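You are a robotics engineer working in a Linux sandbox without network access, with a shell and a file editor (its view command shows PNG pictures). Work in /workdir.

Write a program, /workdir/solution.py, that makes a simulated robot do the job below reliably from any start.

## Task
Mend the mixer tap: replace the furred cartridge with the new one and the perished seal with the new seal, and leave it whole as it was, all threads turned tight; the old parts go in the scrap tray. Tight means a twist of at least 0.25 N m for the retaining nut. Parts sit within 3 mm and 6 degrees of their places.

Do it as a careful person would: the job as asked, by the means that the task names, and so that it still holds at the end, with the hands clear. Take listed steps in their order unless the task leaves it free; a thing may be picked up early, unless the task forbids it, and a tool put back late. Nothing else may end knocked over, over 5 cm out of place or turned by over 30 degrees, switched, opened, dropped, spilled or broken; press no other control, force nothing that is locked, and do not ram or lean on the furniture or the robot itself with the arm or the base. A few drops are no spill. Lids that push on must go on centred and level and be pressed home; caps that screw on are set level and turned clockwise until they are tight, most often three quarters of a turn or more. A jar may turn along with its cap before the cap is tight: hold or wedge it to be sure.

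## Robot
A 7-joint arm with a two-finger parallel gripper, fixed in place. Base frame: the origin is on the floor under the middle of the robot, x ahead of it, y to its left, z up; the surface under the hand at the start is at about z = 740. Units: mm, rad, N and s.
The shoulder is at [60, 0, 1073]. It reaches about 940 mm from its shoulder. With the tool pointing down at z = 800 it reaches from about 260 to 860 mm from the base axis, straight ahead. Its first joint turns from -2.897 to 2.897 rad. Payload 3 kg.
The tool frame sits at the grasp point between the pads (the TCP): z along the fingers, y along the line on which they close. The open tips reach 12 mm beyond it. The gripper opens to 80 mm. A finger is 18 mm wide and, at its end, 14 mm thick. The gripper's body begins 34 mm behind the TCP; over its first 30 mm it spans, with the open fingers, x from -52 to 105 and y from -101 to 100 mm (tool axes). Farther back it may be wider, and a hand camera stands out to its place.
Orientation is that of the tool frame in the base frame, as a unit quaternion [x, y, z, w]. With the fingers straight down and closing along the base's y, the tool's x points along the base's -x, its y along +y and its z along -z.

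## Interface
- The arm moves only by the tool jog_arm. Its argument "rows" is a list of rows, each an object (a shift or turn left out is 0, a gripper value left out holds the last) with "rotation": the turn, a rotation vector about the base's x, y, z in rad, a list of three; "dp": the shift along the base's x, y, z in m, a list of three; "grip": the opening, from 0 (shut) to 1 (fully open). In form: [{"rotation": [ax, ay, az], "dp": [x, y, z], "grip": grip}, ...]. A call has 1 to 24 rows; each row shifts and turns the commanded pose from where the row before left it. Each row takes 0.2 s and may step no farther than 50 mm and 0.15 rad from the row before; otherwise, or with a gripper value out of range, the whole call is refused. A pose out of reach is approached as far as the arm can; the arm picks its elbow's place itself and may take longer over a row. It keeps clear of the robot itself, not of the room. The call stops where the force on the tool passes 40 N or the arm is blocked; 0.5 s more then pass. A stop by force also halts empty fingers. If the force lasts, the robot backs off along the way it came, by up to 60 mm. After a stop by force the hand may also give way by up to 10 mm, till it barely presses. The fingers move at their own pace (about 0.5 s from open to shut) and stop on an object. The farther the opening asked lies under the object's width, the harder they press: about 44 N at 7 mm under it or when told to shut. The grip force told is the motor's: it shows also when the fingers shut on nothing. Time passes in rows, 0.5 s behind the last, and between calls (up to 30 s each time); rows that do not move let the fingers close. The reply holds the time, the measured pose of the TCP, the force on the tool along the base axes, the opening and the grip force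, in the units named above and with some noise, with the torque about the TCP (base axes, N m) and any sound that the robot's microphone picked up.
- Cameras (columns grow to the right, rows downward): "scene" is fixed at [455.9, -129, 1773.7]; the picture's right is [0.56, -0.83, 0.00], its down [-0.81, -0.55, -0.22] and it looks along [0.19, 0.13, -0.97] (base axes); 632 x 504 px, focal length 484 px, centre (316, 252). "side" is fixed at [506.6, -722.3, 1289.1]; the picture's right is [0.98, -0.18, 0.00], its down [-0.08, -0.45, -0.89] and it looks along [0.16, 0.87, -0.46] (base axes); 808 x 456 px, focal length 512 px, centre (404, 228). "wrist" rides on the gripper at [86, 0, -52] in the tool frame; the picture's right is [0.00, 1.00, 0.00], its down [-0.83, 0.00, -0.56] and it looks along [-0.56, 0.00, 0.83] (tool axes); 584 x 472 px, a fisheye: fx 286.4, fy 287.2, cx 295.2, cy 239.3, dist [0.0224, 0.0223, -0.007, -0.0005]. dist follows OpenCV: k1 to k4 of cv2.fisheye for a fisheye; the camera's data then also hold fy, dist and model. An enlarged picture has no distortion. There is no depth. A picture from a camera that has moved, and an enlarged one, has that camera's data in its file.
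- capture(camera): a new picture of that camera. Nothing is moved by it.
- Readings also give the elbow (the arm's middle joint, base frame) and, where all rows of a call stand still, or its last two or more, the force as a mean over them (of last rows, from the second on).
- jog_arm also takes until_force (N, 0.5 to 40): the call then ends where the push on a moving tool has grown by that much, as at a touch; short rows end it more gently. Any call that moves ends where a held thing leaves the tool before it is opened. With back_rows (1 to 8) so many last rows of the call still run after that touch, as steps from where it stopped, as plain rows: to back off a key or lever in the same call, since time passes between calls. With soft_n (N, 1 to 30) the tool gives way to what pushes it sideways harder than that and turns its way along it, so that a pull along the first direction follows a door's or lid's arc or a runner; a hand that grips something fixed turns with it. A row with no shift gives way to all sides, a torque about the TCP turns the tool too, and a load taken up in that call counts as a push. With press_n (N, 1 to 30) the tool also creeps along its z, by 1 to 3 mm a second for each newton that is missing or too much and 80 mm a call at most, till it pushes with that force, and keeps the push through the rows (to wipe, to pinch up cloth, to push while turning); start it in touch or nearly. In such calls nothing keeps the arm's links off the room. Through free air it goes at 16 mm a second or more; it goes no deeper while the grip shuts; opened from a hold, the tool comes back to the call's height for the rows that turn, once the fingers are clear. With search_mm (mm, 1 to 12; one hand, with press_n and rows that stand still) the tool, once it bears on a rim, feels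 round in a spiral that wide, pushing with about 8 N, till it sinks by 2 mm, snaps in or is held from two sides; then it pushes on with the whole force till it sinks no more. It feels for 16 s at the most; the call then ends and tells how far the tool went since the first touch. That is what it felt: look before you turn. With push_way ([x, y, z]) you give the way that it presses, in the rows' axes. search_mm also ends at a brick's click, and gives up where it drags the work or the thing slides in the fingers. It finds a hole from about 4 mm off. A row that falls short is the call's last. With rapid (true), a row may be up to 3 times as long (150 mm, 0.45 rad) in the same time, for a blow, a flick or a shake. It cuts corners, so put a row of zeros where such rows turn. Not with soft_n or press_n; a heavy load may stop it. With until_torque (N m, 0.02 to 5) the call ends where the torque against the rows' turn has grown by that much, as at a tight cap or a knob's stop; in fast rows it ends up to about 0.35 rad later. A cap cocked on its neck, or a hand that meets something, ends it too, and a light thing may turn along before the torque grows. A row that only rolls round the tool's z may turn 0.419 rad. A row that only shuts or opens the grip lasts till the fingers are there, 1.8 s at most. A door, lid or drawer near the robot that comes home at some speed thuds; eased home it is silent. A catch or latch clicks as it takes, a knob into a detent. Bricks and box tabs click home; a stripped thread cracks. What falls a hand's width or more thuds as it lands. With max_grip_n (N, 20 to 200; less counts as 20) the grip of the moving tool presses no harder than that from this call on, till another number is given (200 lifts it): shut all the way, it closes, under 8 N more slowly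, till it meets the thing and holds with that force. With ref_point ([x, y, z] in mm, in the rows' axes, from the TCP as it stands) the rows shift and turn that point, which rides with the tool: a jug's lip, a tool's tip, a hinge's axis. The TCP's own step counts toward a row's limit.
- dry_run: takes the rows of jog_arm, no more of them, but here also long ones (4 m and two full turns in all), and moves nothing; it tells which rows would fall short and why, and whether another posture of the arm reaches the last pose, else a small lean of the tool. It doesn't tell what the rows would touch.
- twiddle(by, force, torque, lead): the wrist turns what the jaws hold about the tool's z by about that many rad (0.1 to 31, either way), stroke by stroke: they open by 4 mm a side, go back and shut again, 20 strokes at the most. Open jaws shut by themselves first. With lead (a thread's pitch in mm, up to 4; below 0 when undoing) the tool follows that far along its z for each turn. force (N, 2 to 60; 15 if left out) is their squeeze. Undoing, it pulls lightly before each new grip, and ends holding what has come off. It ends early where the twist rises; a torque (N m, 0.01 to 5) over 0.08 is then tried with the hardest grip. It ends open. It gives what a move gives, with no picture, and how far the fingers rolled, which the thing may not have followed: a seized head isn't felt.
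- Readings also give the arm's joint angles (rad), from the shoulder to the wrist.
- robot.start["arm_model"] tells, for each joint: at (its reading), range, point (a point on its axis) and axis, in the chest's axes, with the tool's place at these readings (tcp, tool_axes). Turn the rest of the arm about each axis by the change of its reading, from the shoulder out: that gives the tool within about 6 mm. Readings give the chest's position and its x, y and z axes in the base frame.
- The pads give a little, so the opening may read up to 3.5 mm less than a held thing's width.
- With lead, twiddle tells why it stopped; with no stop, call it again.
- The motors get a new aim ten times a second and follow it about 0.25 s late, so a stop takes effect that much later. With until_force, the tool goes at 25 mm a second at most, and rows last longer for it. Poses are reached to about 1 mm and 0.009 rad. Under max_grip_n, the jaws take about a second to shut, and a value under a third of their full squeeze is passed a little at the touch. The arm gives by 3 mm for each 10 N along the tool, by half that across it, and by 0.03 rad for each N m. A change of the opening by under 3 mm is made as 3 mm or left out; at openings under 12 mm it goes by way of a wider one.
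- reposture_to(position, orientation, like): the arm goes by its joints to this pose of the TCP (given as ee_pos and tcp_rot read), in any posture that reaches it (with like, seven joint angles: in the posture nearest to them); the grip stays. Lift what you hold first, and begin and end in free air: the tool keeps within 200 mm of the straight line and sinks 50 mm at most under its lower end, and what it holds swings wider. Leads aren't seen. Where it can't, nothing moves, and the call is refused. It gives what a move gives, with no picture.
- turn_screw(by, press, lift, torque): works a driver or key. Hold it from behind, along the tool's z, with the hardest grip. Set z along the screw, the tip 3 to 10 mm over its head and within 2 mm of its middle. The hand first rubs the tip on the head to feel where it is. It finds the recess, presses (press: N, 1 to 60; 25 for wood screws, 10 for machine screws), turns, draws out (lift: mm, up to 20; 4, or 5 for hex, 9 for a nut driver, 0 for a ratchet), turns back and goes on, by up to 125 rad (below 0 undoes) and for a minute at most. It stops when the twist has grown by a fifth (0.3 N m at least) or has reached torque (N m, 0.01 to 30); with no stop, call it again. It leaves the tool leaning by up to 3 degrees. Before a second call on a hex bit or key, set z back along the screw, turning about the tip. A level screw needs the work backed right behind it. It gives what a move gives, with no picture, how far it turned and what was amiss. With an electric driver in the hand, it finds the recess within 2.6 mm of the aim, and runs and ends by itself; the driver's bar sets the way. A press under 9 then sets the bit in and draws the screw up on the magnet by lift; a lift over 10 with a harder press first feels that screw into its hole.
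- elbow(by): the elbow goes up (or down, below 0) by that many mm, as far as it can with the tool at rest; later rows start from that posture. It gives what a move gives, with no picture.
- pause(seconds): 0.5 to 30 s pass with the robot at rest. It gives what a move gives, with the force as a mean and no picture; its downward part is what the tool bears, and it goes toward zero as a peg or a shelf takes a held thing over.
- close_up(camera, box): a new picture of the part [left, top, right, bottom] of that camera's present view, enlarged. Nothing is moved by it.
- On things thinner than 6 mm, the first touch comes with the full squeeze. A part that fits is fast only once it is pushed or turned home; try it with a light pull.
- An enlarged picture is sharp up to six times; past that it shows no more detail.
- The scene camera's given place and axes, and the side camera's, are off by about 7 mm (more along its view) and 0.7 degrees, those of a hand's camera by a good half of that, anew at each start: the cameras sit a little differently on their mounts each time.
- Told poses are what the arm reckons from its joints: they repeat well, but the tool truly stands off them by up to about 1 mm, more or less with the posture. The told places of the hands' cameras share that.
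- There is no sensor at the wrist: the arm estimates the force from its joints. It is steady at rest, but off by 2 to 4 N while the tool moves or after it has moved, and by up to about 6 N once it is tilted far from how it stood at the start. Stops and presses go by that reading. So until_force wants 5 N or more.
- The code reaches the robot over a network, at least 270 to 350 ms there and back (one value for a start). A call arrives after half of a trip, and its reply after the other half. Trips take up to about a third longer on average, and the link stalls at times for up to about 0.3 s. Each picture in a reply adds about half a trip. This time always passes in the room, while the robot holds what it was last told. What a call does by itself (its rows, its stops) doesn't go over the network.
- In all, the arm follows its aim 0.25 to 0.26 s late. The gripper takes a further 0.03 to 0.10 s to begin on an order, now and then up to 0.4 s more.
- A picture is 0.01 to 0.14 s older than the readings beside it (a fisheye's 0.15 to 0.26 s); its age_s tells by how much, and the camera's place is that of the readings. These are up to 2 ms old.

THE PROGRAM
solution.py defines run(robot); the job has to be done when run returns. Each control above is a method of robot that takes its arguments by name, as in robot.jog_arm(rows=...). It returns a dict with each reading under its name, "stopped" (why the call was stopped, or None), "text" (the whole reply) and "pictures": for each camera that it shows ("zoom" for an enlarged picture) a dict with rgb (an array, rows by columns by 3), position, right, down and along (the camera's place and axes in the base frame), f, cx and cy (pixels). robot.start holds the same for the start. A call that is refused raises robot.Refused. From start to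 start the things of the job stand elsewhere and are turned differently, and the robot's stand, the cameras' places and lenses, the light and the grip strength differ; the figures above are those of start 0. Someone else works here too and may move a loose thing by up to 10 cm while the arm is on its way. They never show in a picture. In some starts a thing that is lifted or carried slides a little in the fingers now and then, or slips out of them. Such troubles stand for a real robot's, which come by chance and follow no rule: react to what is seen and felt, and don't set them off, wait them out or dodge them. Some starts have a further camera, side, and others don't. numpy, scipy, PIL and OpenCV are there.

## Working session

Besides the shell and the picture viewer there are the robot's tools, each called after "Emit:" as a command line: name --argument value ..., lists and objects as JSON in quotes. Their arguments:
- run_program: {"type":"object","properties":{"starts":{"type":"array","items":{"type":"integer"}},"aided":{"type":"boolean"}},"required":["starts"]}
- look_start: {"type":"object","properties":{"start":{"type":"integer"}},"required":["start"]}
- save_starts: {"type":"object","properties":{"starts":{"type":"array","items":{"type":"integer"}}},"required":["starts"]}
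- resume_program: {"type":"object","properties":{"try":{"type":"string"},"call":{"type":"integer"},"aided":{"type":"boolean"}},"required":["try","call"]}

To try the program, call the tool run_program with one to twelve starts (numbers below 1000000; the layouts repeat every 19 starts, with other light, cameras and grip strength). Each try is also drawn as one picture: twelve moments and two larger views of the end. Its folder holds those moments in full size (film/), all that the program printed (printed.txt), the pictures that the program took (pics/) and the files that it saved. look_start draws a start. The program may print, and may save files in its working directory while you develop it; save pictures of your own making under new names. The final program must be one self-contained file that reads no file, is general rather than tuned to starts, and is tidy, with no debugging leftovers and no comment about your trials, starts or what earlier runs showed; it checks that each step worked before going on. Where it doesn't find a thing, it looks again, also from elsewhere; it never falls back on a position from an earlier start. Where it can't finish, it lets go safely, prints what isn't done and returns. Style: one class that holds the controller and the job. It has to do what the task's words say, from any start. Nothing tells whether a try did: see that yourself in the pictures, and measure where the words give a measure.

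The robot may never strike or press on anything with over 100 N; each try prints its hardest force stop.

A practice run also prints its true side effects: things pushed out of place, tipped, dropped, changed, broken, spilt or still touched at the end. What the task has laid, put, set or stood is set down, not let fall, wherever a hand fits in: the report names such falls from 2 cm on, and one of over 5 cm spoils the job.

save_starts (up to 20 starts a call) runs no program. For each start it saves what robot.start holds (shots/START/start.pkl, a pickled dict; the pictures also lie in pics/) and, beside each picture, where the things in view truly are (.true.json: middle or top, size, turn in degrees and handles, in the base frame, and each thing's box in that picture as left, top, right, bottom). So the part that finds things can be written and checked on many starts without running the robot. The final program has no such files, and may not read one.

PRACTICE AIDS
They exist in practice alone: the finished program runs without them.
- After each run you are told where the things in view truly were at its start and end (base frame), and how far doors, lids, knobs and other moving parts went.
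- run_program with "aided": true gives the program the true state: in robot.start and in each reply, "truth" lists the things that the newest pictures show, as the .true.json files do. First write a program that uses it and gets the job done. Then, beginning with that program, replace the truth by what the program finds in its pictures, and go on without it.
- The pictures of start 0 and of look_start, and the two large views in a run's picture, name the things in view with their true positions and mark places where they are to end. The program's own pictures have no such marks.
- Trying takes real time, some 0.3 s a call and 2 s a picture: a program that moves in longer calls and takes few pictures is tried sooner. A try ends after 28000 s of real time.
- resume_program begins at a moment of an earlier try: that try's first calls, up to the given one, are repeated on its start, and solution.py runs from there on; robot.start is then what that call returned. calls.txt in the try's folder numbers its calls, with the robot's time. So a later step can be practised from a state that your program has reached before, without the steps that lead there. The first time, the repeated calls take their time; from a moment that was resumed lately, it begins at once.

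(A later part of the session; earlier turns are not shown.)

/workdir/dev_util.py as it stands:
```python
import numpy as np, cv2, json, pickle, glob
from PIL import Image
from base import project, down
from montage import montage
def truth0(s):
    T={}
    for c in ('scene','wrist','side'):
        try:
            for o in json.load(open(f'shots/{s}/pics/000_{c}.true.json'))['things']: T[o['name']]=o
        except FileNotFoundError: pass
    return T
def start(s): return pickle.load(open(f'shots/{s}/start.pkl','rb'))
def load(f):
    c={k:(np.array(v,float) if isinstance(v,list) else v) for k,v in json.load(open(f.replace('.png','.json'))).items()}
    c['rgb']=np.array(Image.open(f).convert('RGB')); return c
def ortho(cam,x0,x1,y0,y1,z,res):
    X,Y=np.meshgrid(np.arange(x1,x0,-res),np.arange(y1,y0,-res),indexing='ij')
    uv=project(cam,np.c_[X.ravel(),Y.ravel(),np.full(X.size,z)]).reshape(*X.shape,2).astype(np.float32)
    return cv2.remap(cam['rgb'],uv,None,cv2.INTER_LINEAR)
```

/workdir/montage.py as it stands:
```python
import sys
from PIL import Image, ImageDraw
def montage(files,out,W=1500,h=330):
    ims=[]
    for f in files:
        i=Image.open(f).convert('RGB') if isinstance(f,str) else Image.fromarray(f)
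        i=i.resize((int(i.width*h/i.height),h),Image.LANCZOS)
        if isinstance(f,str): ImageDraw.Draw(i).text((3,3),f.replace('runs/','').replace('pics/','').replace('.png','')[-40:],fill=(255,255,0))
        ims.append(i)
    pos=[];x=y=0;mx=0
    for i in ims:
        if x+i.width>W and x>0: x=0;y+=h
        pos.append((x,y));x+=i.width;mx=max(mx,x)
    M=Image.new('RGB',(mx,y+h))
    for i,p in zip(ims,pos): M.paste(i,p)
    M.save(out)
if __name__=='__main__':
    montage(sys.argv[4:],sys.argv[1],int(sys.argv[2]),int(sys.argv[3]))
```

```bash
cd /workdir && cat aided_step.py && ls runs/015_start10 && ls runs/015_start10/pics | head -80 && du -sh runs
```

```text
import pickle, copy
def grid(*r, d=6): return np.stack(np.meshgrid(*[np.linspace(a,b,int(abs(b-a)/d)+2) for a,b in r]),-1).reshape(-1,3)
def hand(w):
    f=np.r_[grid((-9,9),(w/2,w/2+14),(-8,12)),grid((-10,10),(w/2,w/2+26),(-34,-10))]
    return np.r_[f,f*[1,-1,1],grid((-24,24),(-102,102),(-60,-34),d=8),grid((-32,32),(-102,102),(-100,-60),d=10),grid((-52,-20),(-22,22),(-100,-38)),grid((68,105),(-16,16),(-72,-34)),grid((20,85),(-6,6),(-100,-55))]
def sdf(P,c,yaw,half):
    q=np.abs(Rot.from_euler('z',-yaw).apply(P-c))-half
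def run(robot):
    log=[]
    try: job(robot,log)
    finally: pickle.dump(log,open('log.pkl','wb'))
def job(robot,log):
    e = Ex(robot)
    def rec(tag,p):
        log.append(dict(tag=tag,pic=p,p=e.p,q=e.r['tcp_rot'],w=e.r['gripper_width'],j=e.r['joint angles'],truth=copy.deepcopy(e.truth)))
    def cap(tag,c='wrist'): rec(tag,e.cap(c))
    def zoom(tag,P,h): rec(tag,e.zoom('wrist',P,h))
    T=lambda n: np.array(e.truth[n].get('centre') or e.truth[n]['top'])
    if 'trim dome' not in e.truth: cap('x','side')
    A = T('trim dome')[:2]; Y=np.radians(e.truth['trim dome']['yaw']+90)
    u=np.array([np.cos(Y),np.sin(Y)]); v=np.array([-u[1],u[0]])
    e.move([*(u*300),1100], down(Y)); cap('scene','scene')
    e.move([*(A-u*130),1100]); cap('over')
    for d,z,yw,ln in [(30,1010,0,0),(0,950,0,0),(0,965,-1.5,0),(0,965,1.5,0),(0,965,3.0,0),(0,1010,1.5,0),(10,965,0,.4),(10,965,0,-.3)]:
        e.move([*(A-u*d),z], down(Y+yw,ln)); cap('cal')
    e.move([*A,965],down(Y))
    def clear(P):
        d=[sdf(P,[*A,800],Y,[25,25,70]),sdf(P,[*(A-u*73),845],Y,[50,23,13]),sdf(P,[*A,740],Y,[55,80,8])]
        if 'tap leaflet' in e.truth:
            t=e.truth['tap leaflet']; a=np.radians(t['yaw']+90)
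            L=Rot.from_euler('z',-a).apply(P-[*t['centre'][:2],740])
            d.append(np.maximum(np.abs(L[:,1])-210,(-(L[:,0]+96)*.84+L[:,2]*.54)))
        return np.min(d)
    spots=[]
    for a,b in [(210,130),(210,0),(210,-110),(290,60),(290,-60),(290,180),(290,-180),(210,240)]:
        s=A-u*a+v*b
        if all(np.linalg.norm(s-u*k-T(n)[:2])>r for k in (0,70) for n,r in (('new cartridge',125),('new seal',110),('scrap',130))): spots.append(s)
    def lift(n,top):
        try: e.move([*e.c[:2],top],step=20); return True
        except AssertionError: lost(n); return False
    def lost(n):
        print('SLIP',n,e.p); e.call('pause',seconds=2); e.grip(70); cap('lost '+n); cap('lost '+n,'scene'); print('LANDED',e.truth[n])
    def pick(n,dz,w,top,yaw=None,lean=0):
        yaw=Y if yaw is None else yaw
        for i in range(4):
            def G():
                t=e.truth[n]; P=T(n)+[0,0,dz]; R=down(yaw,lean)
                if n=='mixer handle':
                    assert t['tilt']<16,'tipped'
                    R=down(np.radians(t['yaw']+90),np.radians(t['tilt'])); P=T(n)+R.apply([-29,0,-5])
                else: assert t['tilt']<8,'tipped'
                return P,R
            P,R=G()
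            e.move([*e.c[:2],max(950,e.c[2])]); e.move([*P[:2],e.c[2]],R,grip=w)
            if P[2]<800:
                e.move([*P[:2],875 if n=='new cartridge' else 830]); cap('look '+n)
                P2,R=G()
                if np.linalg.norm(P2-P)>3: print('MOVED',n,P,P2); continue
            else: cap('look '+n)
            e.move(P-R.apply([0,0,30]),R); e.move(P,step=10,until_force=10); e.grip(0)
            if e.r['gripper_width']<5: print('MISSED',n); e.grip(w); e.move(e.c+[0,0,80]); cap('missed'); continue
            if n=='retaining nut' and 860<P[2]<877:
                for k in range(3):
                    r=e.call('twiddle',by=-25,force=40,lead=-1.5); e.sync()
                    if 'come off' in r['text']: break
                e.move(e.c+[0,0,14],step=5)
                j=e.r['joint angles'][6]; e.move(R=Rot.from_euler('z',j/2)*e.cR); e.move(R=down(Y))
            elif P[2]>850: e.move(e.c+[0,0,12],step=3)
            if lift(n,top): return
        assert 0,'no pick'
    def carry(n,dz,w,top,xy,R=None,**k):
        for i in range(3):
            pick(n,dz,w,top,**k)
            try: e.move([*xy,top],R or down(Y)); break
            except AssertionError: lost(n)
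        cap('held '+n); print('HELD',n,np.round(e.R.inv().apply(T(n)-e.p),1),e.truth[n]['tilt'])
    def put(n,z,w):
        e.move([*e.c[:2],z+14]); e.move([*e.c[:2],z-6],step=4,until_force=6); e.grip(w); e.move(e.c+[0,0,70]); cap('put '+n)
    carry('mixer handle',0,60,935,spots[0],down(Y,.227)); put('mixer handle',758,60)
    carry('trim dome',4,70,935,spots[1]); put('trim dome',759,70)
    carry('retaining nut',6,60,932,spots[2]); put('retaining nut',756,60)
    def tray(k):
        a=np.radians(e.truth['scrap']['yaw']); return T('scrap')[:2]+k*np.array([np.cos(a),np.sin(a)]), down(a+np.pi/2)
    carry('perished seal',10,42,925,*tray(16)); put('perished seal',756,34)
    carry('furred cartridge',14,40,930,*tray(-28)); put('furred cartridge',794,36)
    cap('scene2','scene')
    P=T('new cartridge')+[0,0,14]; H=hand(36)
    best=max((min(clear(down(Y+a,l).apply(H)+P),15)-abs(a)*2-abs(l)*20,Y+a,l) for a in np.arange(-1.8,3.3,.15) for l in (0,-.2,.2,-.4,.4))
    print('PLAN',best)
    def fit(n,z,w,press=0):
        t=T(n)+(np.r_[u*29,0] if 'handle' in n else 0)
        e.move([*(e.c[:2]+A-t[:2]),e.c[2]])
        e.move([*e.c[:2],z-8],step=4,until_force=6); print('FIT',n,e.p[2]-z)
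        if e.p[2]>z+5: e.call('jog_arm',rows=[dict(dp=[0,0,0])]*4,press_n=10,search_mm=4); e.sync(); print('SEARCH',n,e.p[2]-z, e.r['text'][-300:])
        if press: e.call('jog_arm',rows=[dict(dp=[0,0,0])]*10,press_n=press); e.sync(); print('PRESS',n,e.p[2]-z, 'snap' in e.r['text'])
        if 'nut' in n:
            for k in range(4):
                r=e.call('twiddle',by=25,force=30,lead=1.5,torque=.5); e.sync()
                if r['stopped']: break
            j=e.r['joint angles'][6]; e.move(R=Rot.from_euler('z',j/2)*e.cR)
        e.grip(w); e.move([*e.c[:2],950]); e.move([*A,935+15*('handle' in n)],down(Y)); cap('fitted '+n); e.show(n)
    carry('new cartridge',14,36,930,A,down(Y,best[2]),yaw=best[1],lean=best[2]); fit('new cartridge',884,36)
    carry('new seal',9,42,925,A); fit('new seal',881,40)
    carry('retaining nut',6,60,932,A); fit('retaining nut',880,60)
    carry('trim dome',4,70,935,A); fit('trim dome',877,70,27)
    carry('mixer handle',0,60,935,A); fit('mixer handle',907,70,27)
    e.move([*(A-u*100),1050]); cap('end','scene')
calls.txt
film
film.png
log.pkl
pics
printed.txt
solution.py
000_scene.json
000_scene.png
000_side.json
000_side.png
000_wrist.json
000_wrist.png
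002_scene.json
002_scene.png
004_wrist.json
004_wrist.png
007_wrist.json
007_wrist.png
009_wrist.json
009_wrist.png
012_wrist.json
012_wrist.png
015_wrist.json
015_wrist.png
017_wrist.json
017_wrist.png
020_wrist.json
020_wrist.png
022_wrist.json
022_wrist.png
025_wrist.json
025_wrist.png
029_wrist.json
029_wrist.png
038_wrist.json
038_wrist.png
044_wrist.json
044_wrist.png
048_wrist.json
048_wrist.png
057_wrist.json
057_wrist.png
063_wrist.json
063_wrist.png
067_wrist.json
067_wrist.png
082_wrist.json
082_wrist.png
087_wrist.json
087_wrist.png
091_wrist.json
091_wrist.png
099_wrist.json
099_wrist.png
104_wrist.json
104_wrist.png
108_wrist.json
108_wrist.png
116_wrist.json
116_wrist.png
121_wrist.json
121_wrist.png
122_scene.json
122_scene.png
126_wrist.json
126_wrist.png
133_wrist.json
133_wrist.png
139_wrist.json
139_wrist.png
144_wrist.json
144_wrist.png
150_wrist.json
150_wrist.png
157_wrist.json
157_wrist.png
161_wrist.json
161_wrist.png
168_wrist.json
168_wrist.png
179_wrist.json
179_wrist.png
183_wrist.json
183_wrist.png
189_wrist.json
189_wrist.png
333M	runs
```

```bash
cd /workdir && python3 montage.py tmp/m1.png 1760 355 $(ls runs/015_start10/pics/*.png | head -16) && python3 montage.py tmp/m2.png 1760 355 $(ls runs/015_start10/pics/*.png | tail -22 | head -20)
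```

```text
(no output)
```

View /workdir/tmp/m1.png

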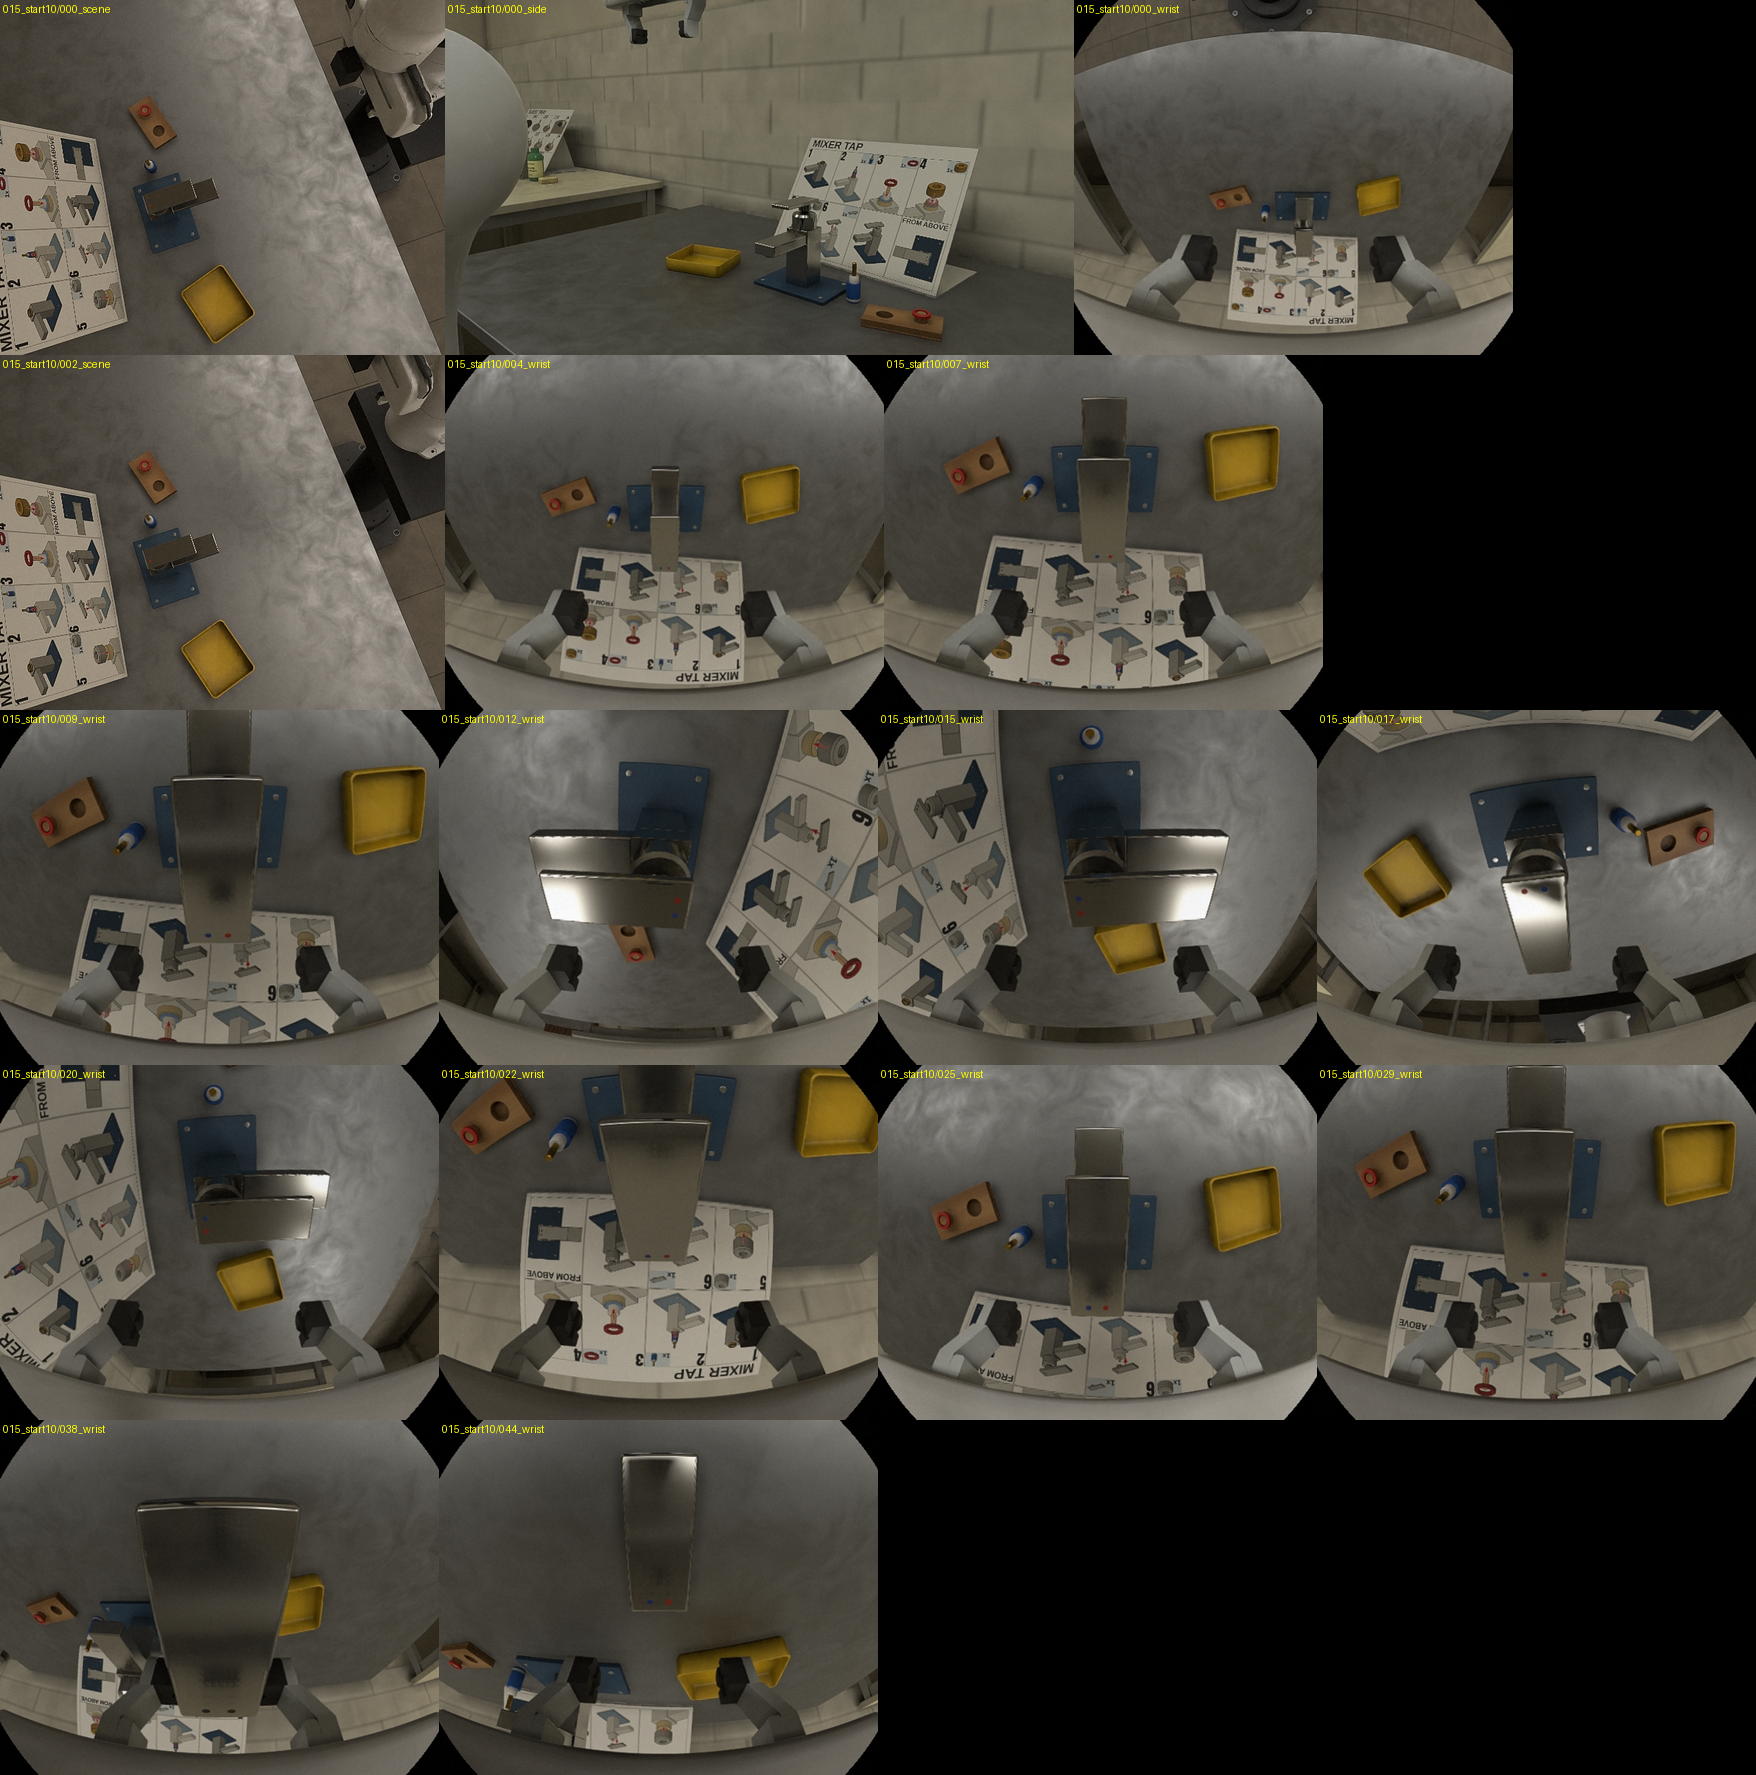

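View /workdir/tmp/m2.png

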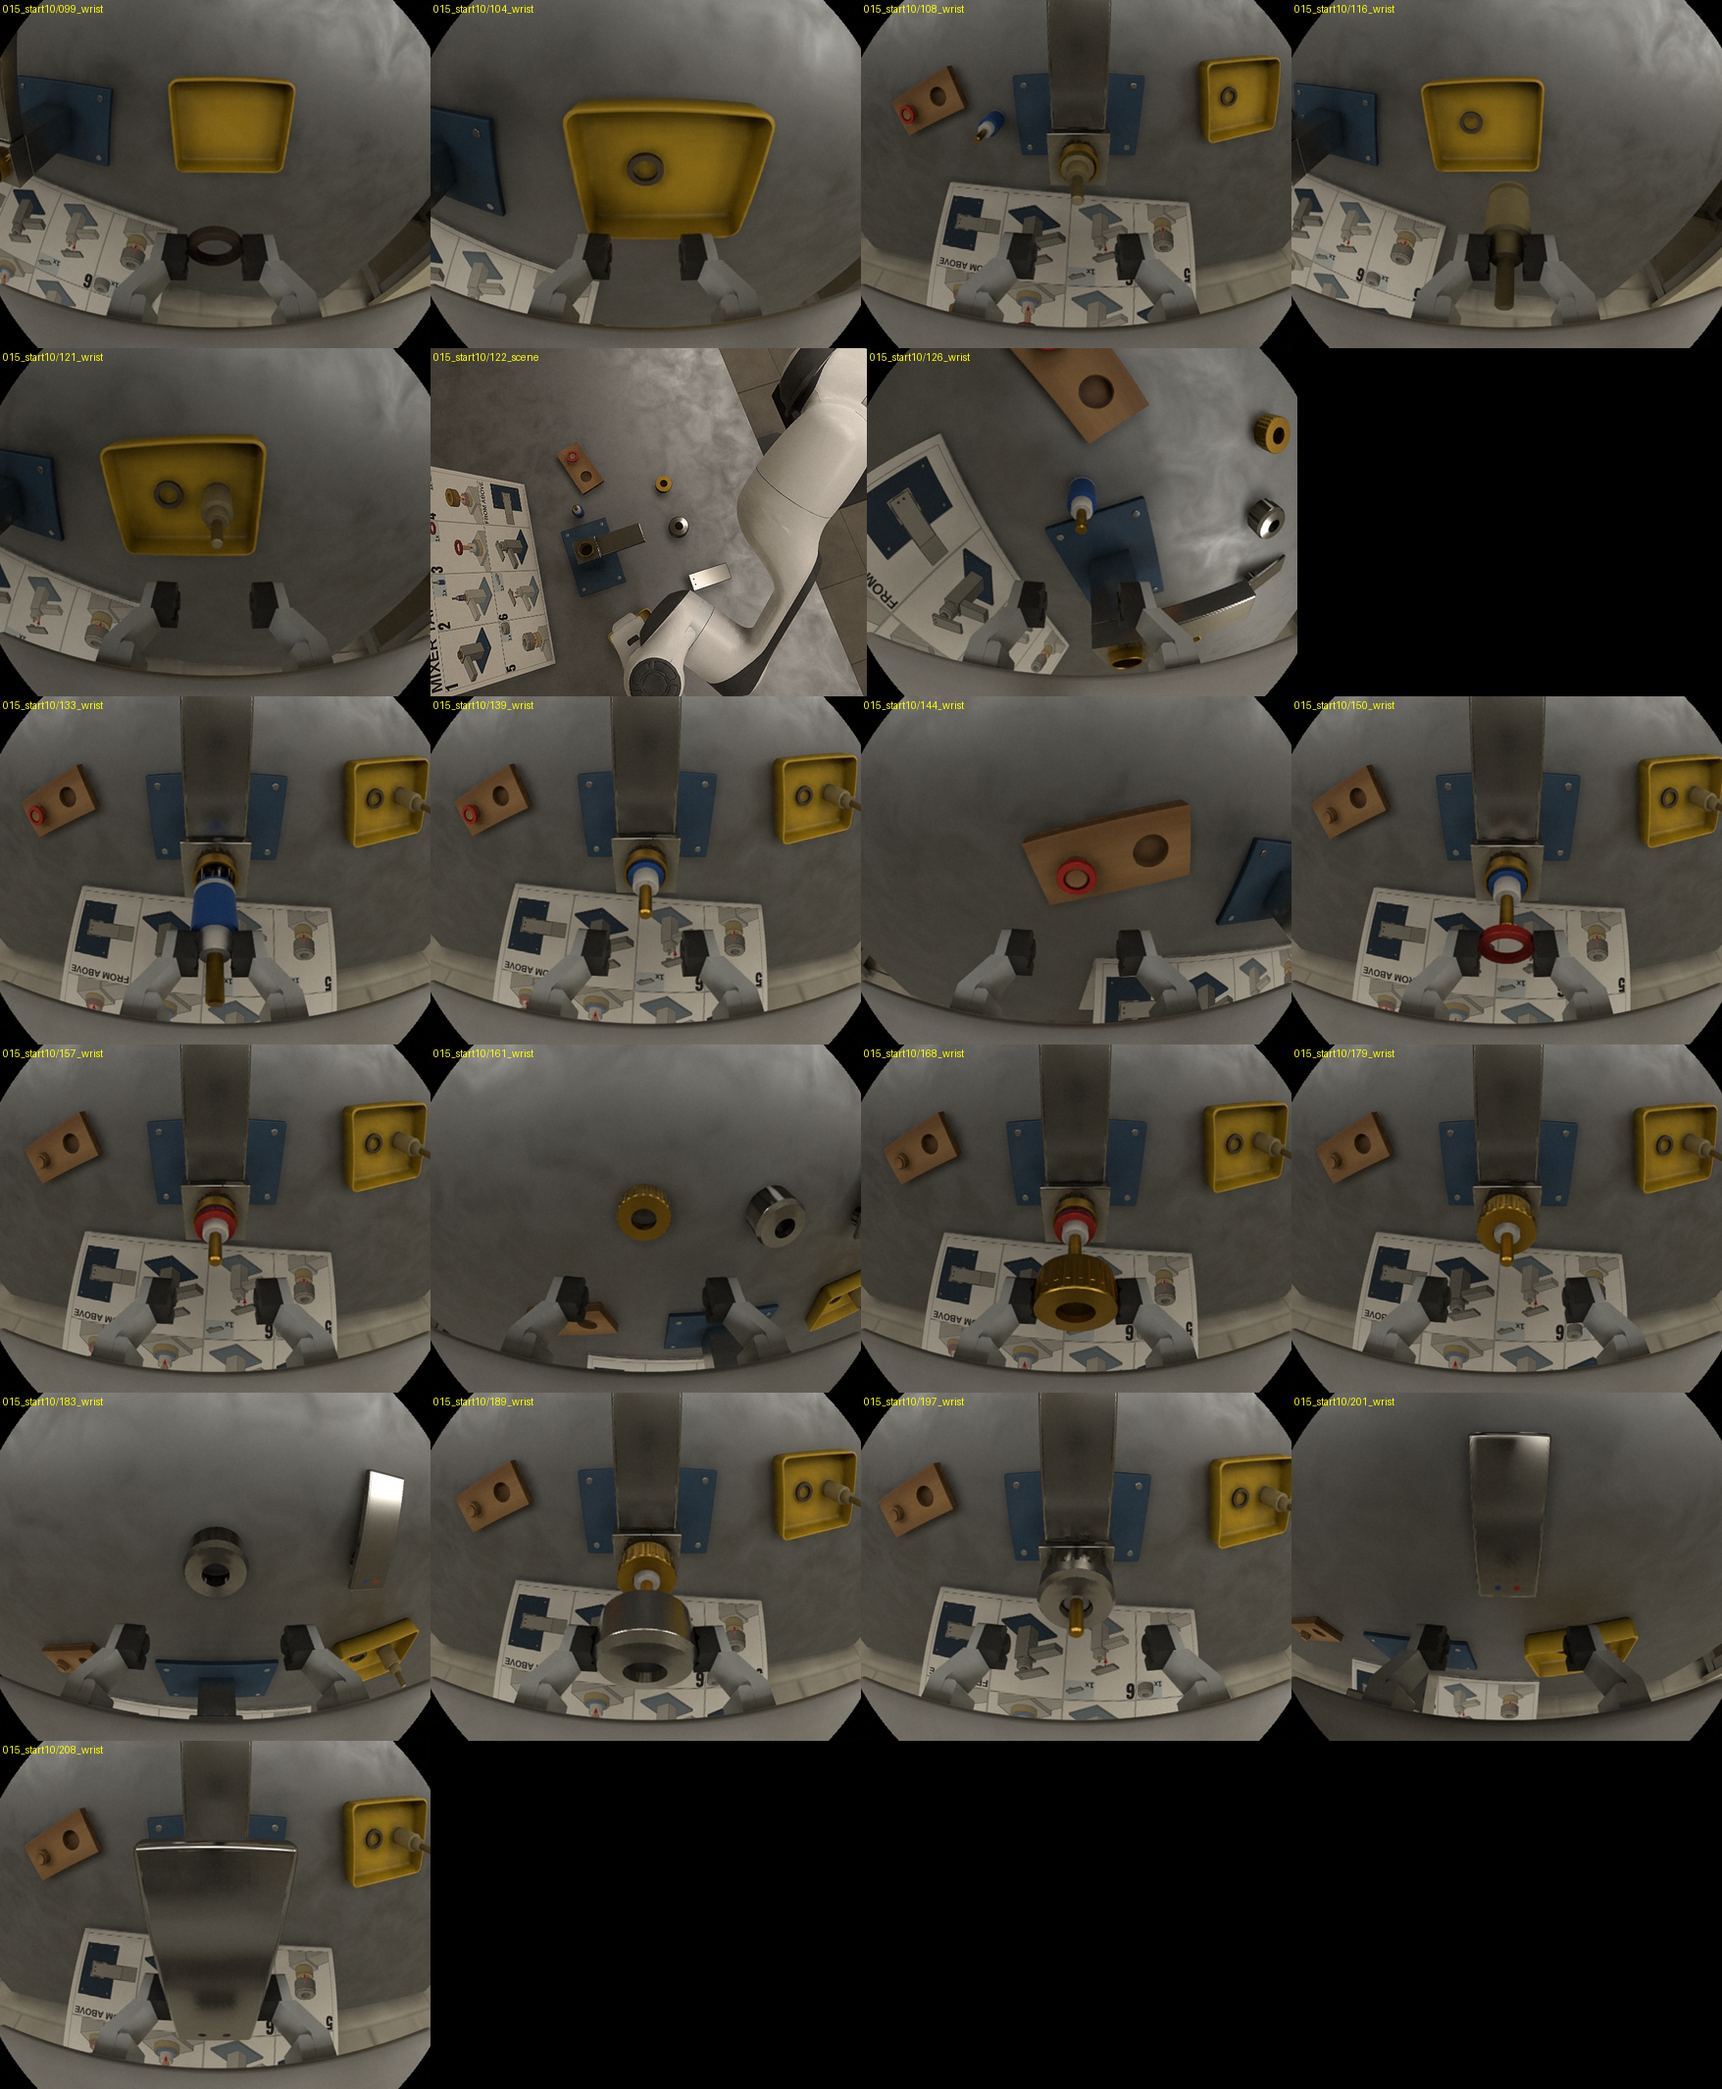

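```bash
cd /workdir && python3 montage.py tmp/m1.png 1900 300 $(for i in $(seq 0 18); do echo shots/$i/pics/000_scene.png; done) && python3 montage.py tmp/m2.png 1900 300 $(for i in $(seq 0 18); do echo shots/$i/pics/000_wrist.png; done)
```

```text
(no output)
```

View /workdir/tmp/m1.png

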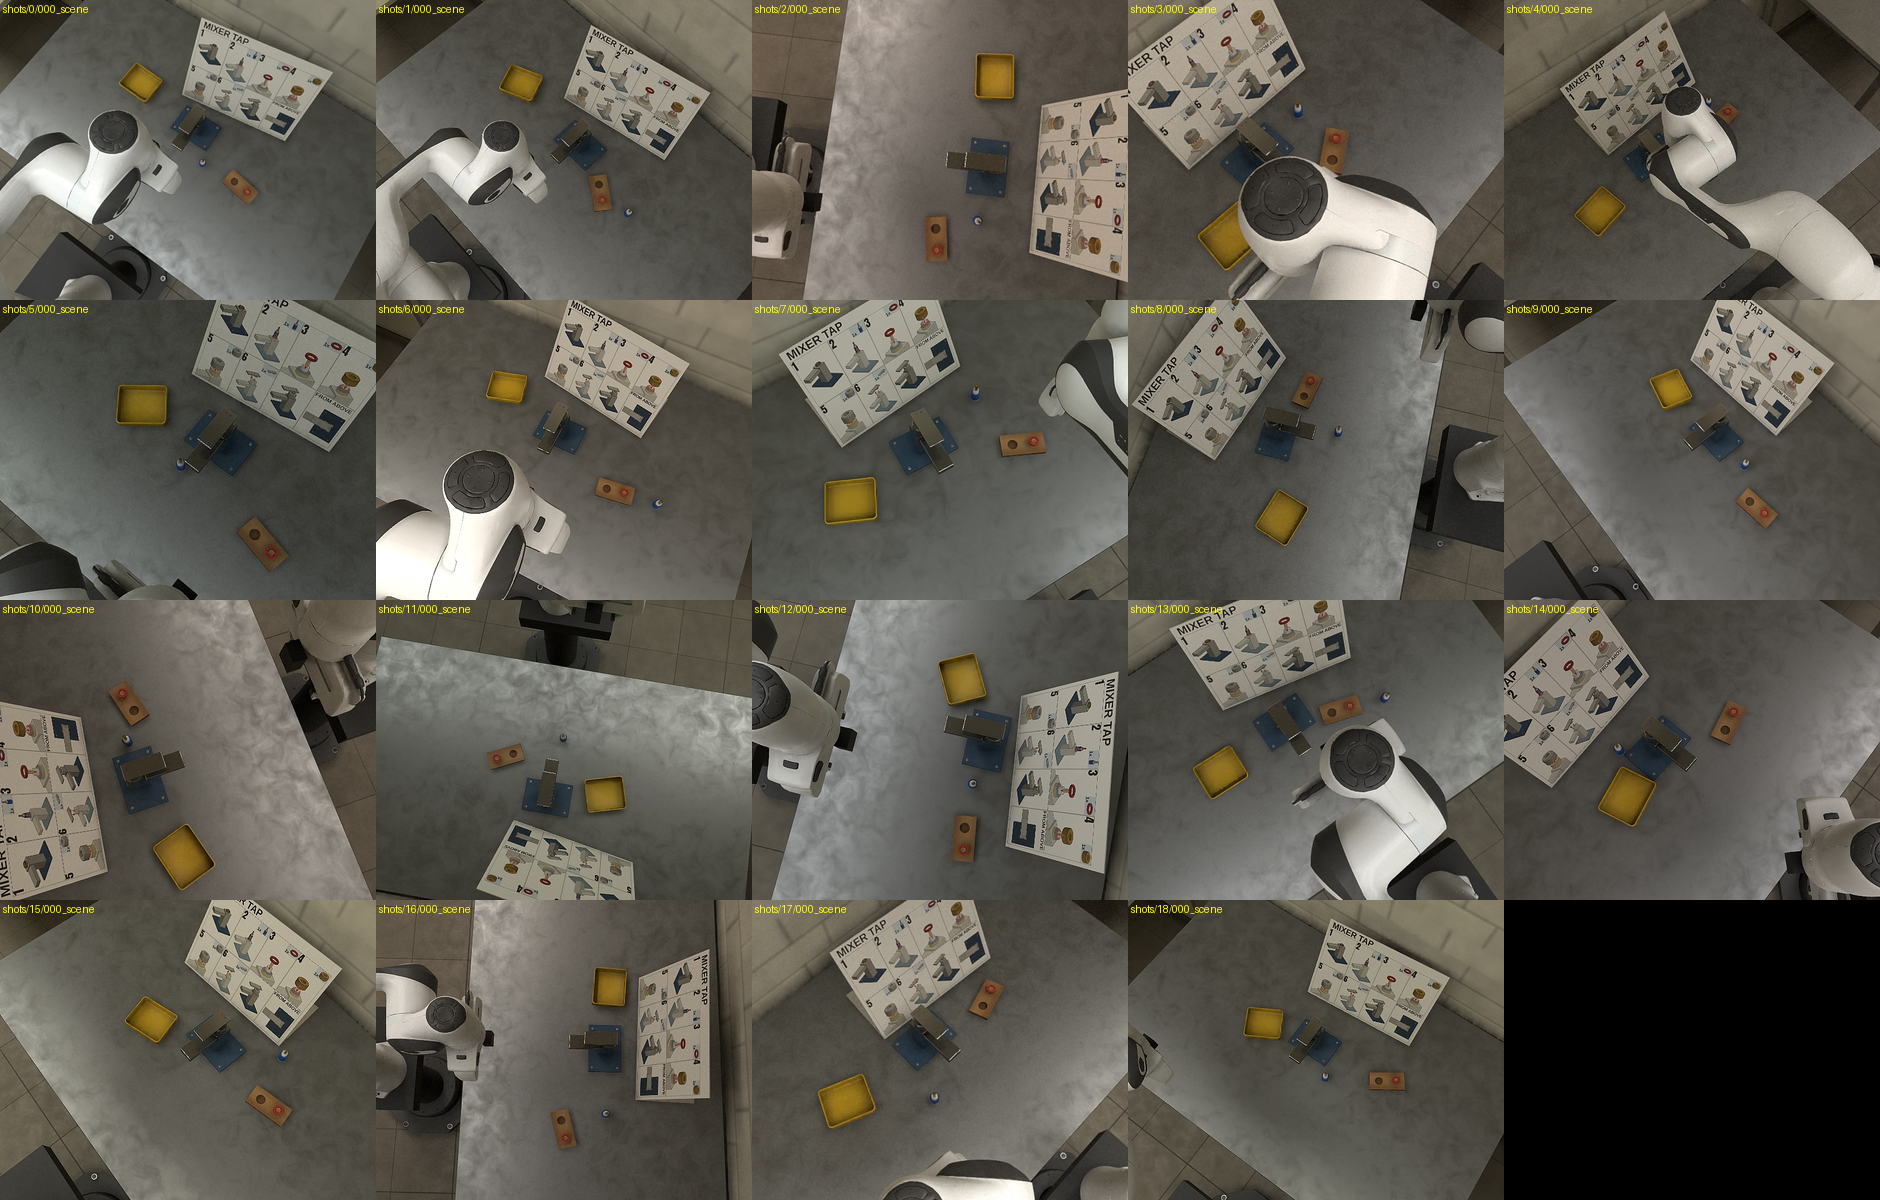

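View /workdir/tmp/m2.png

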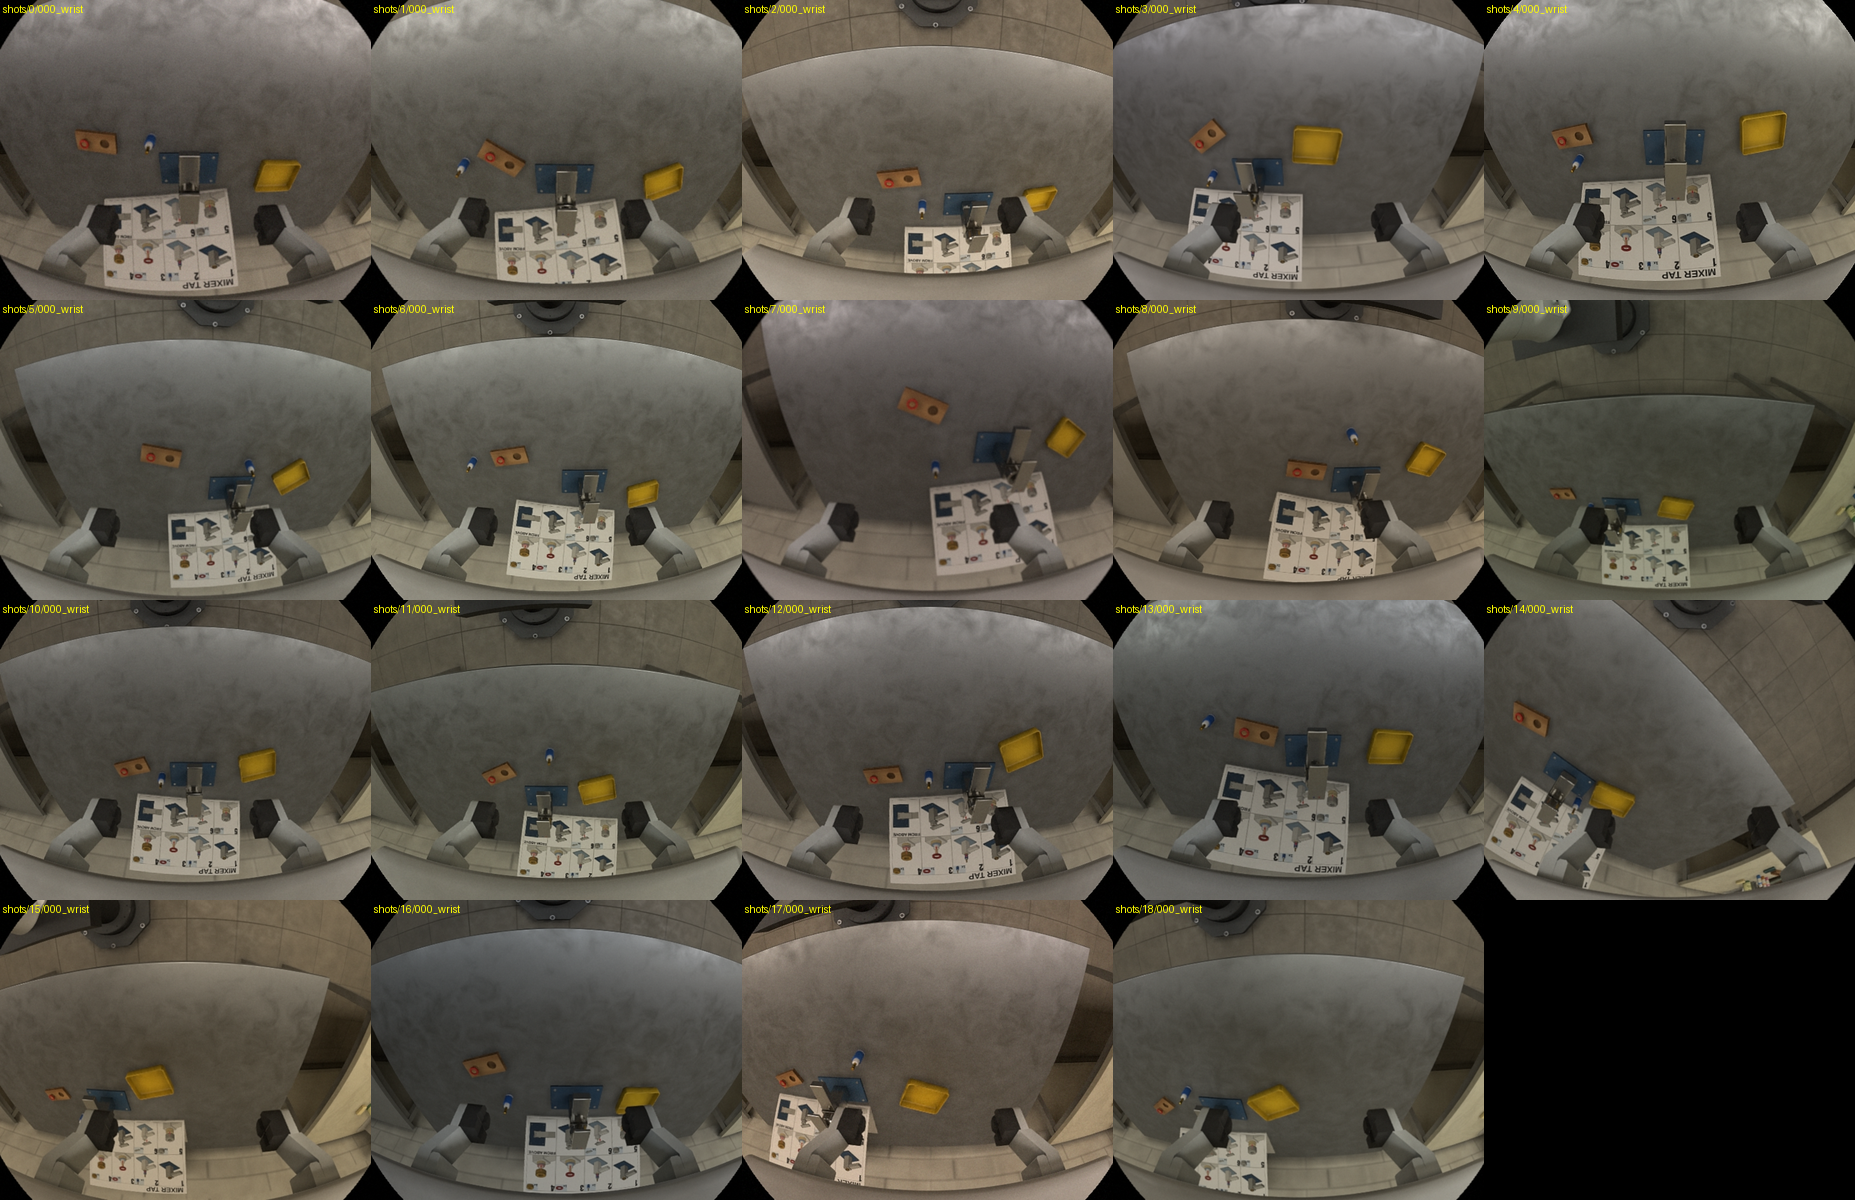

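```bash
cd /workdir && grep -h "HELD\|SLIP\|LANDED\|MOVED" runs/015_start*/printed.txt | cut -c1-200; python3 - <<'E'
import pickle,numpy as np
from dev_util import *
L=pickle.load(open('runs/015_start10/log.pkl','rb'))
print({k:(v if k!='rgb' else v.shape) for k,v in L[2]['pic'].items()})
for t in L[2]['truth'].values(): print(t)
s=start(0); print(s['arm_model'])
for i in range(19):
    s=start(i); w=s['pictures']['wrist']
    from scipy.spatial.transform import Rotation as Rot
    R=Rot.from_quat(s['tcp_rot'])
    print(i,s['chest position'],s['ee_pos'],np.round(R.inv().apply(np.array(w['position'])-s['ee_pos']),1),np.round(R.inv().apply(w['along']),2),w['rgb'].shape,w['f'],w.get('model'))
E
```

```text
HELD mixer handle [29.7  0.7  4.1] 13
HELD trim dome [-1.2  0.4  3.8] 0
HELD retaining nut [-0.6  0.2  5.4] 0
HELD perished seal [0.9 0.8 9.5] 0
HELD furred cartridge [ 0.7  0.5 13.6] 0
SLIP new cartridge [670.6 -44.7 930. ]
LANDED {'name': 'new cartridge', 'centre': [585.0, -38.0, 753.0], 'size': [25.0, 25.0, 72.0], 'yaw': -147.0, 'tilt': 90, 'foot_top_z': [736.0, 769.0]}
HELD mixer handle [28.7  0.4  5.4] 13
HELD trim dome [-1.2 -0.2  3.6] 0
HELD retaining nut [0.4 0.3 5.7] 0
HELD perished seal [-0.1 -0.   9.2] 0
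HELD furred cartridge [-0.   1.4 15.2] 1
HELD new cartridge [ 0.2  0.3 13.4] 1
HELD new seal [-0.7  0.2  7.9] 1
HELD retaining nut [ 0.7 -0.6  6.5] 0
HELD trim dome [0.9 0.6 4.2] 0
HELD mixer handle [24.5  0.4  2.6] 0
HELD mixer handle [29.  0.  3.] 13
HELD trim dome [-0.6  0.1  3.5] 0
HELD retaining nut [ 0.  -0.1  6.6] 0
HELD perished seal [-1.2  0.3  9.6] 0
HELD furred cartridge [-0.9  0.7 15. ] 1
HELD mixer handle [28.8  0.6  4.4] 13
HELD trim dome [0.  1.1 5.3] 0
HELD retaining nut [-0.4  1.   5.2] 1
HELD perished seal [1.4 1.3 8.7] 4
SLIP furred cartridge [780.9 264.3 929.4]
LANDED {'name': 'furred cartridge', 'centre': [763.0, 384.0, 756.0], 'size': [25.0, 25.0, 72.0], 'yaw': 47.0, 'tilt': 90, 'foot_top_z': [739.0, 774.0]}
HELD mixer handle [30.1  0.3  4. ] 13
HELD trim dome [-0.9 -0.3  3.5] 0
HELD retaining nut [-1.3  0.2  6.2] 1
HELD perished seal [0.1 1.3 9. ] 1
HELD furred cartridge [-0.1  0.5 14.2] 0
HELD new cartridge [-0.6 -0.1 13.6] 0
SLIP new seal [736.5  40.  924.8]
LANDED {'name': 'new seal', 'centre': [697.0, -118.0, 743.0], 'size': [28.0, 28.0, 5.0], 'yaw': 4.0, 'tilt': 180, 'foot_top_z': [740.0, 745.0]}
HELD mixer handle [28.7 -1.   5.1] 13
HELD trim dome [-0.4 -0.9  3.6] 0
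HELD retaining nut [-0.  -0.4  6.3] 0
HELD perished seal [ 0.2 -0.1  8. ] 1
HELD furred cartridge [-0.6 -0.1 14.4] 1
{'position': array([ 621.7,  141.2, 1061.8]), 'right': array([0.0018, 1.    , 0.    ]), 'down': array([ 0.8262, -0.0015,  0.5633]), 'along': array([ 0.5633, -0.0009, -0.8262]), 'f': 286.4, 'cx': 295.2, 'cy': 239.3, 'fy': 287.2, 'dist': array([ 0.0224,  0.0223, -0.007 , -0.0005]), 'model': 'fisheye', 'age_s': 0.255, 'rgb': (472, 584, 3)}
{'name': 'new cartridge', 'centre': [738.0, 31.0, 776.0], 'size': [25.0, 25.0, 72.0], 'yaw': 130.0, 'tilt': 0, 'foot_top_z': [740.0, 812.0]}
{'name': 'new seal', 'centre': [711.0, -101.0, 765.0], 'size': [28.0, 28.0, 5.0], 'yaw': -75.0, 'tilt': 0, 'foot_top_z': [763.0, 768.0]}
{'name': 'trim dome', 'centre': [738.0, 140.0, 873.0], 'size': [47.0, 47.0, 29.0], 'yaw': -90.0, 'tilt': 0, 'foot_top_z': [858.0, 887.0]}
{'name': 'mixer handle', 'centre': [709.0, 140.0, 902.0], 'size': [39.0, 98.0, 22.0], 'yaw': -90.0, 'tilt': 0, 'foot_top_z': [891.0, 913.0]}
{'name': 'scrap', 'top': [689.0, 365.0, 744.0], 'size': [124.0, 104.0], 'yaw': -74.0}
{'name': 'scrap tray', 'centre': [689.0, 365.0, 754.0], 'size': [130.0, 110.0, 28.0], 'yaw': -74.0, 'tilt': 0, 'foot_top_z': [740.0, 768.0]}
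{'name': 'spares block', 'centre': [703.0, -74.0, 753.0], 'size': [120.0, 60.0, 27.0], 'yaw': -75.0, 'tilt': 0, 'foot_top_z': [740.0, 767.0]}
{'name': 'tap leaflet', 'centre': [960.0, 120.0, 873.0], 'size': [420.0, 193.0, 265.0], 'yaw': -96.0, 'tilt': 0, 'foot_top_z': [740.0, 1005.0]}
{'at': [0.07679, -0.35605, 0.00367, 2.39808, 0.00175, 1.09938, 0.07906], 'range': [[-2.86234, 2.86234], [-1.72788, 1.72788], [-2.86234, 2.86234], [0.10472, 3.03687], [-2.86234, 2.86234], [-0.57596, 3.12414], [-3.64774, 2.07694]], 'point': [[60.0, 0.0, 0.0], [60.0, 0.0, 0.0], [-49.8, -8.5, 296.2], [27.3, -2.2, 324.9], [405.6, 28.1, 224.1], [405.6, 28.1, 224.1], [493.4, 35.1, 117.1]], 'axis': [[0.0, 0.0, 1.0], [-0.0768, 0.997, 0.0], [-0.3475, -0.0268, 0.9373], [-0.0802, 0.9968, -0.0013], [0.8881, 0.0709, -0.4541], [-0.0794, 0.9968, 0.0003], [0.0, 0.0003, -1.0]], 'slides': [False, False, False, False, False, False, False], 'tcp': [493.4, 35.1, 17.1], 'tool_axes': [[-1.0, -0.0004, 0.0], [-0.0004, 1.0, 0.0003], [0.0, 0.0003, -1.0]]}
0 [-0.1, -0.1, 1072.9] [493.5, 34.9, 1090.2] [ 87.1  -0.6 -52.1] [-0.56  0.    0.83] (472, 584, 3) 286.4 fisheye
1 [-0.0, -0.1, 1072.9] [416.0, 19.1, 1071.7] [ 87.3   0.9 -51.6] [-0.56  0.    0.83] (472, 584, 3) 286.4 fisheye
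2 [-0.0, -0.2, 1073.0] [398.1, -33.7, 1072.7] [ 86.    0.8 -52. ] [-0.56 -0.    0.83] (472, 584, 3) 286.4 fisheye
3 [0.2, -0.1, 1072.9] [444.6, 179.6, 1132.3] [ 85.2   0.2 -52.1] [-0.56 -0.    0.83] (472, 584, 3) 286.4 fisheye
4 [0.1, 0.1, 1073.0] [505.1, -20.0, 1109.2] [ 85.5   0.8 -52. ] [-0.56 -0.    0.83] (472, 584, 3) 286.4 fisheye
5 [-0.1, 0.0, 1073.1] [412.2, -165.5, 1144.6] [ 87.5  -0.4 -52.2] [-0.56  0.    0.83] (472, 584, 3) 286.4 fisheye
6 [0.0, 0.0, 1072.9] [375.3, 51.2, 1176.6] [ 86.4  -1.2 -52.3] [-0.56  0.    0.83] (472, 584, 3) 286.4 fisheye
7 [0.1, 0.2, 1072.8] [476.1, -180.1, 1143.9] [ 86.5  -1.  -52. ] [-0.56 -0.    0.83] (472, 584, 3) 286.4 fisheye
8 [-0.1, 0.0, 1073.1] [357.6, -151.9, 1128.2] [ 87.6   0.5 -51.9] [-0.56  0.    0.83] (472, 584, 3) 286.4 fisheye
9 [0.2, 0.0, 1073.0] [264.1, 350.9, 1174.0] [ 87.1  -0.6 -52.2] [-0.56  0.    0.83] (472, 584, 3) 286.4 fisheye
10 [-0.1, 0.0, 1073.0] [392.4, 118.0, 1174.9] [ 85.8   0.7 -52.1] [-0.56 -0.    0.83] (472, 584, 3) 286.4 fisheye
11 [0.1, -0.0, 1073.0] [353.0, 138.1, 1162.0] [ 87.4  -1.1 -52.5] [-0.56  0.    0.83] (472, 584, 3) 286.4 fisheye
12 [-0.1, 0.0, 1073.0] [488.4, 11.9, 1125.1] [ 86.    0.7 -51.9] [-0.56  0.    0.83] (472, 584, 3) 286.4 fisheye
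13 [-0.2, 0.1, 1072.8] [528.1, 55.5, 1131.8] [ 87.2  -0.4 -52.1] [-0.56  0.    0.83] (472, 584, 3) 286.4 fisheye
14 [0.1, -0.1, 1073.0] [387.5, -121.0, 1079.6] [ 86.8  -1.  -52. ] [-0.56  0.    0.83] (472, 584, 3) 286.4 fisheye
15 [0.1, 0.2, 1072.9] [304.8, 440.6, 1129.2] [ 87.    0.7 -52. ] [-0.56  0.    0.83] (472, 584, 3) 286.4 fisheye
16 [-0.0, -0.1, 1072.9] [428.4, 34.1, 1078.8] [ 87.3   0.1 -51.9] [-0.56 -0.    0.83] (472, 584, 3) 286.4 fisheye
17 [0.1, -0.1, 1073.0] [353.9, 331.8, 1085.3] [ 87.5   0.5 -52.2] [-0.56  0.    0.83] (472, 584, 3) 286.4 fisheye
18 [0.1, -0.1, 1073.1] [382.0, 406.3, 1069.4] [ 85.9   0.7 -52.3] [-0.56 -0.    0.83] (472, 584, 3) 286.4 fisheye
```

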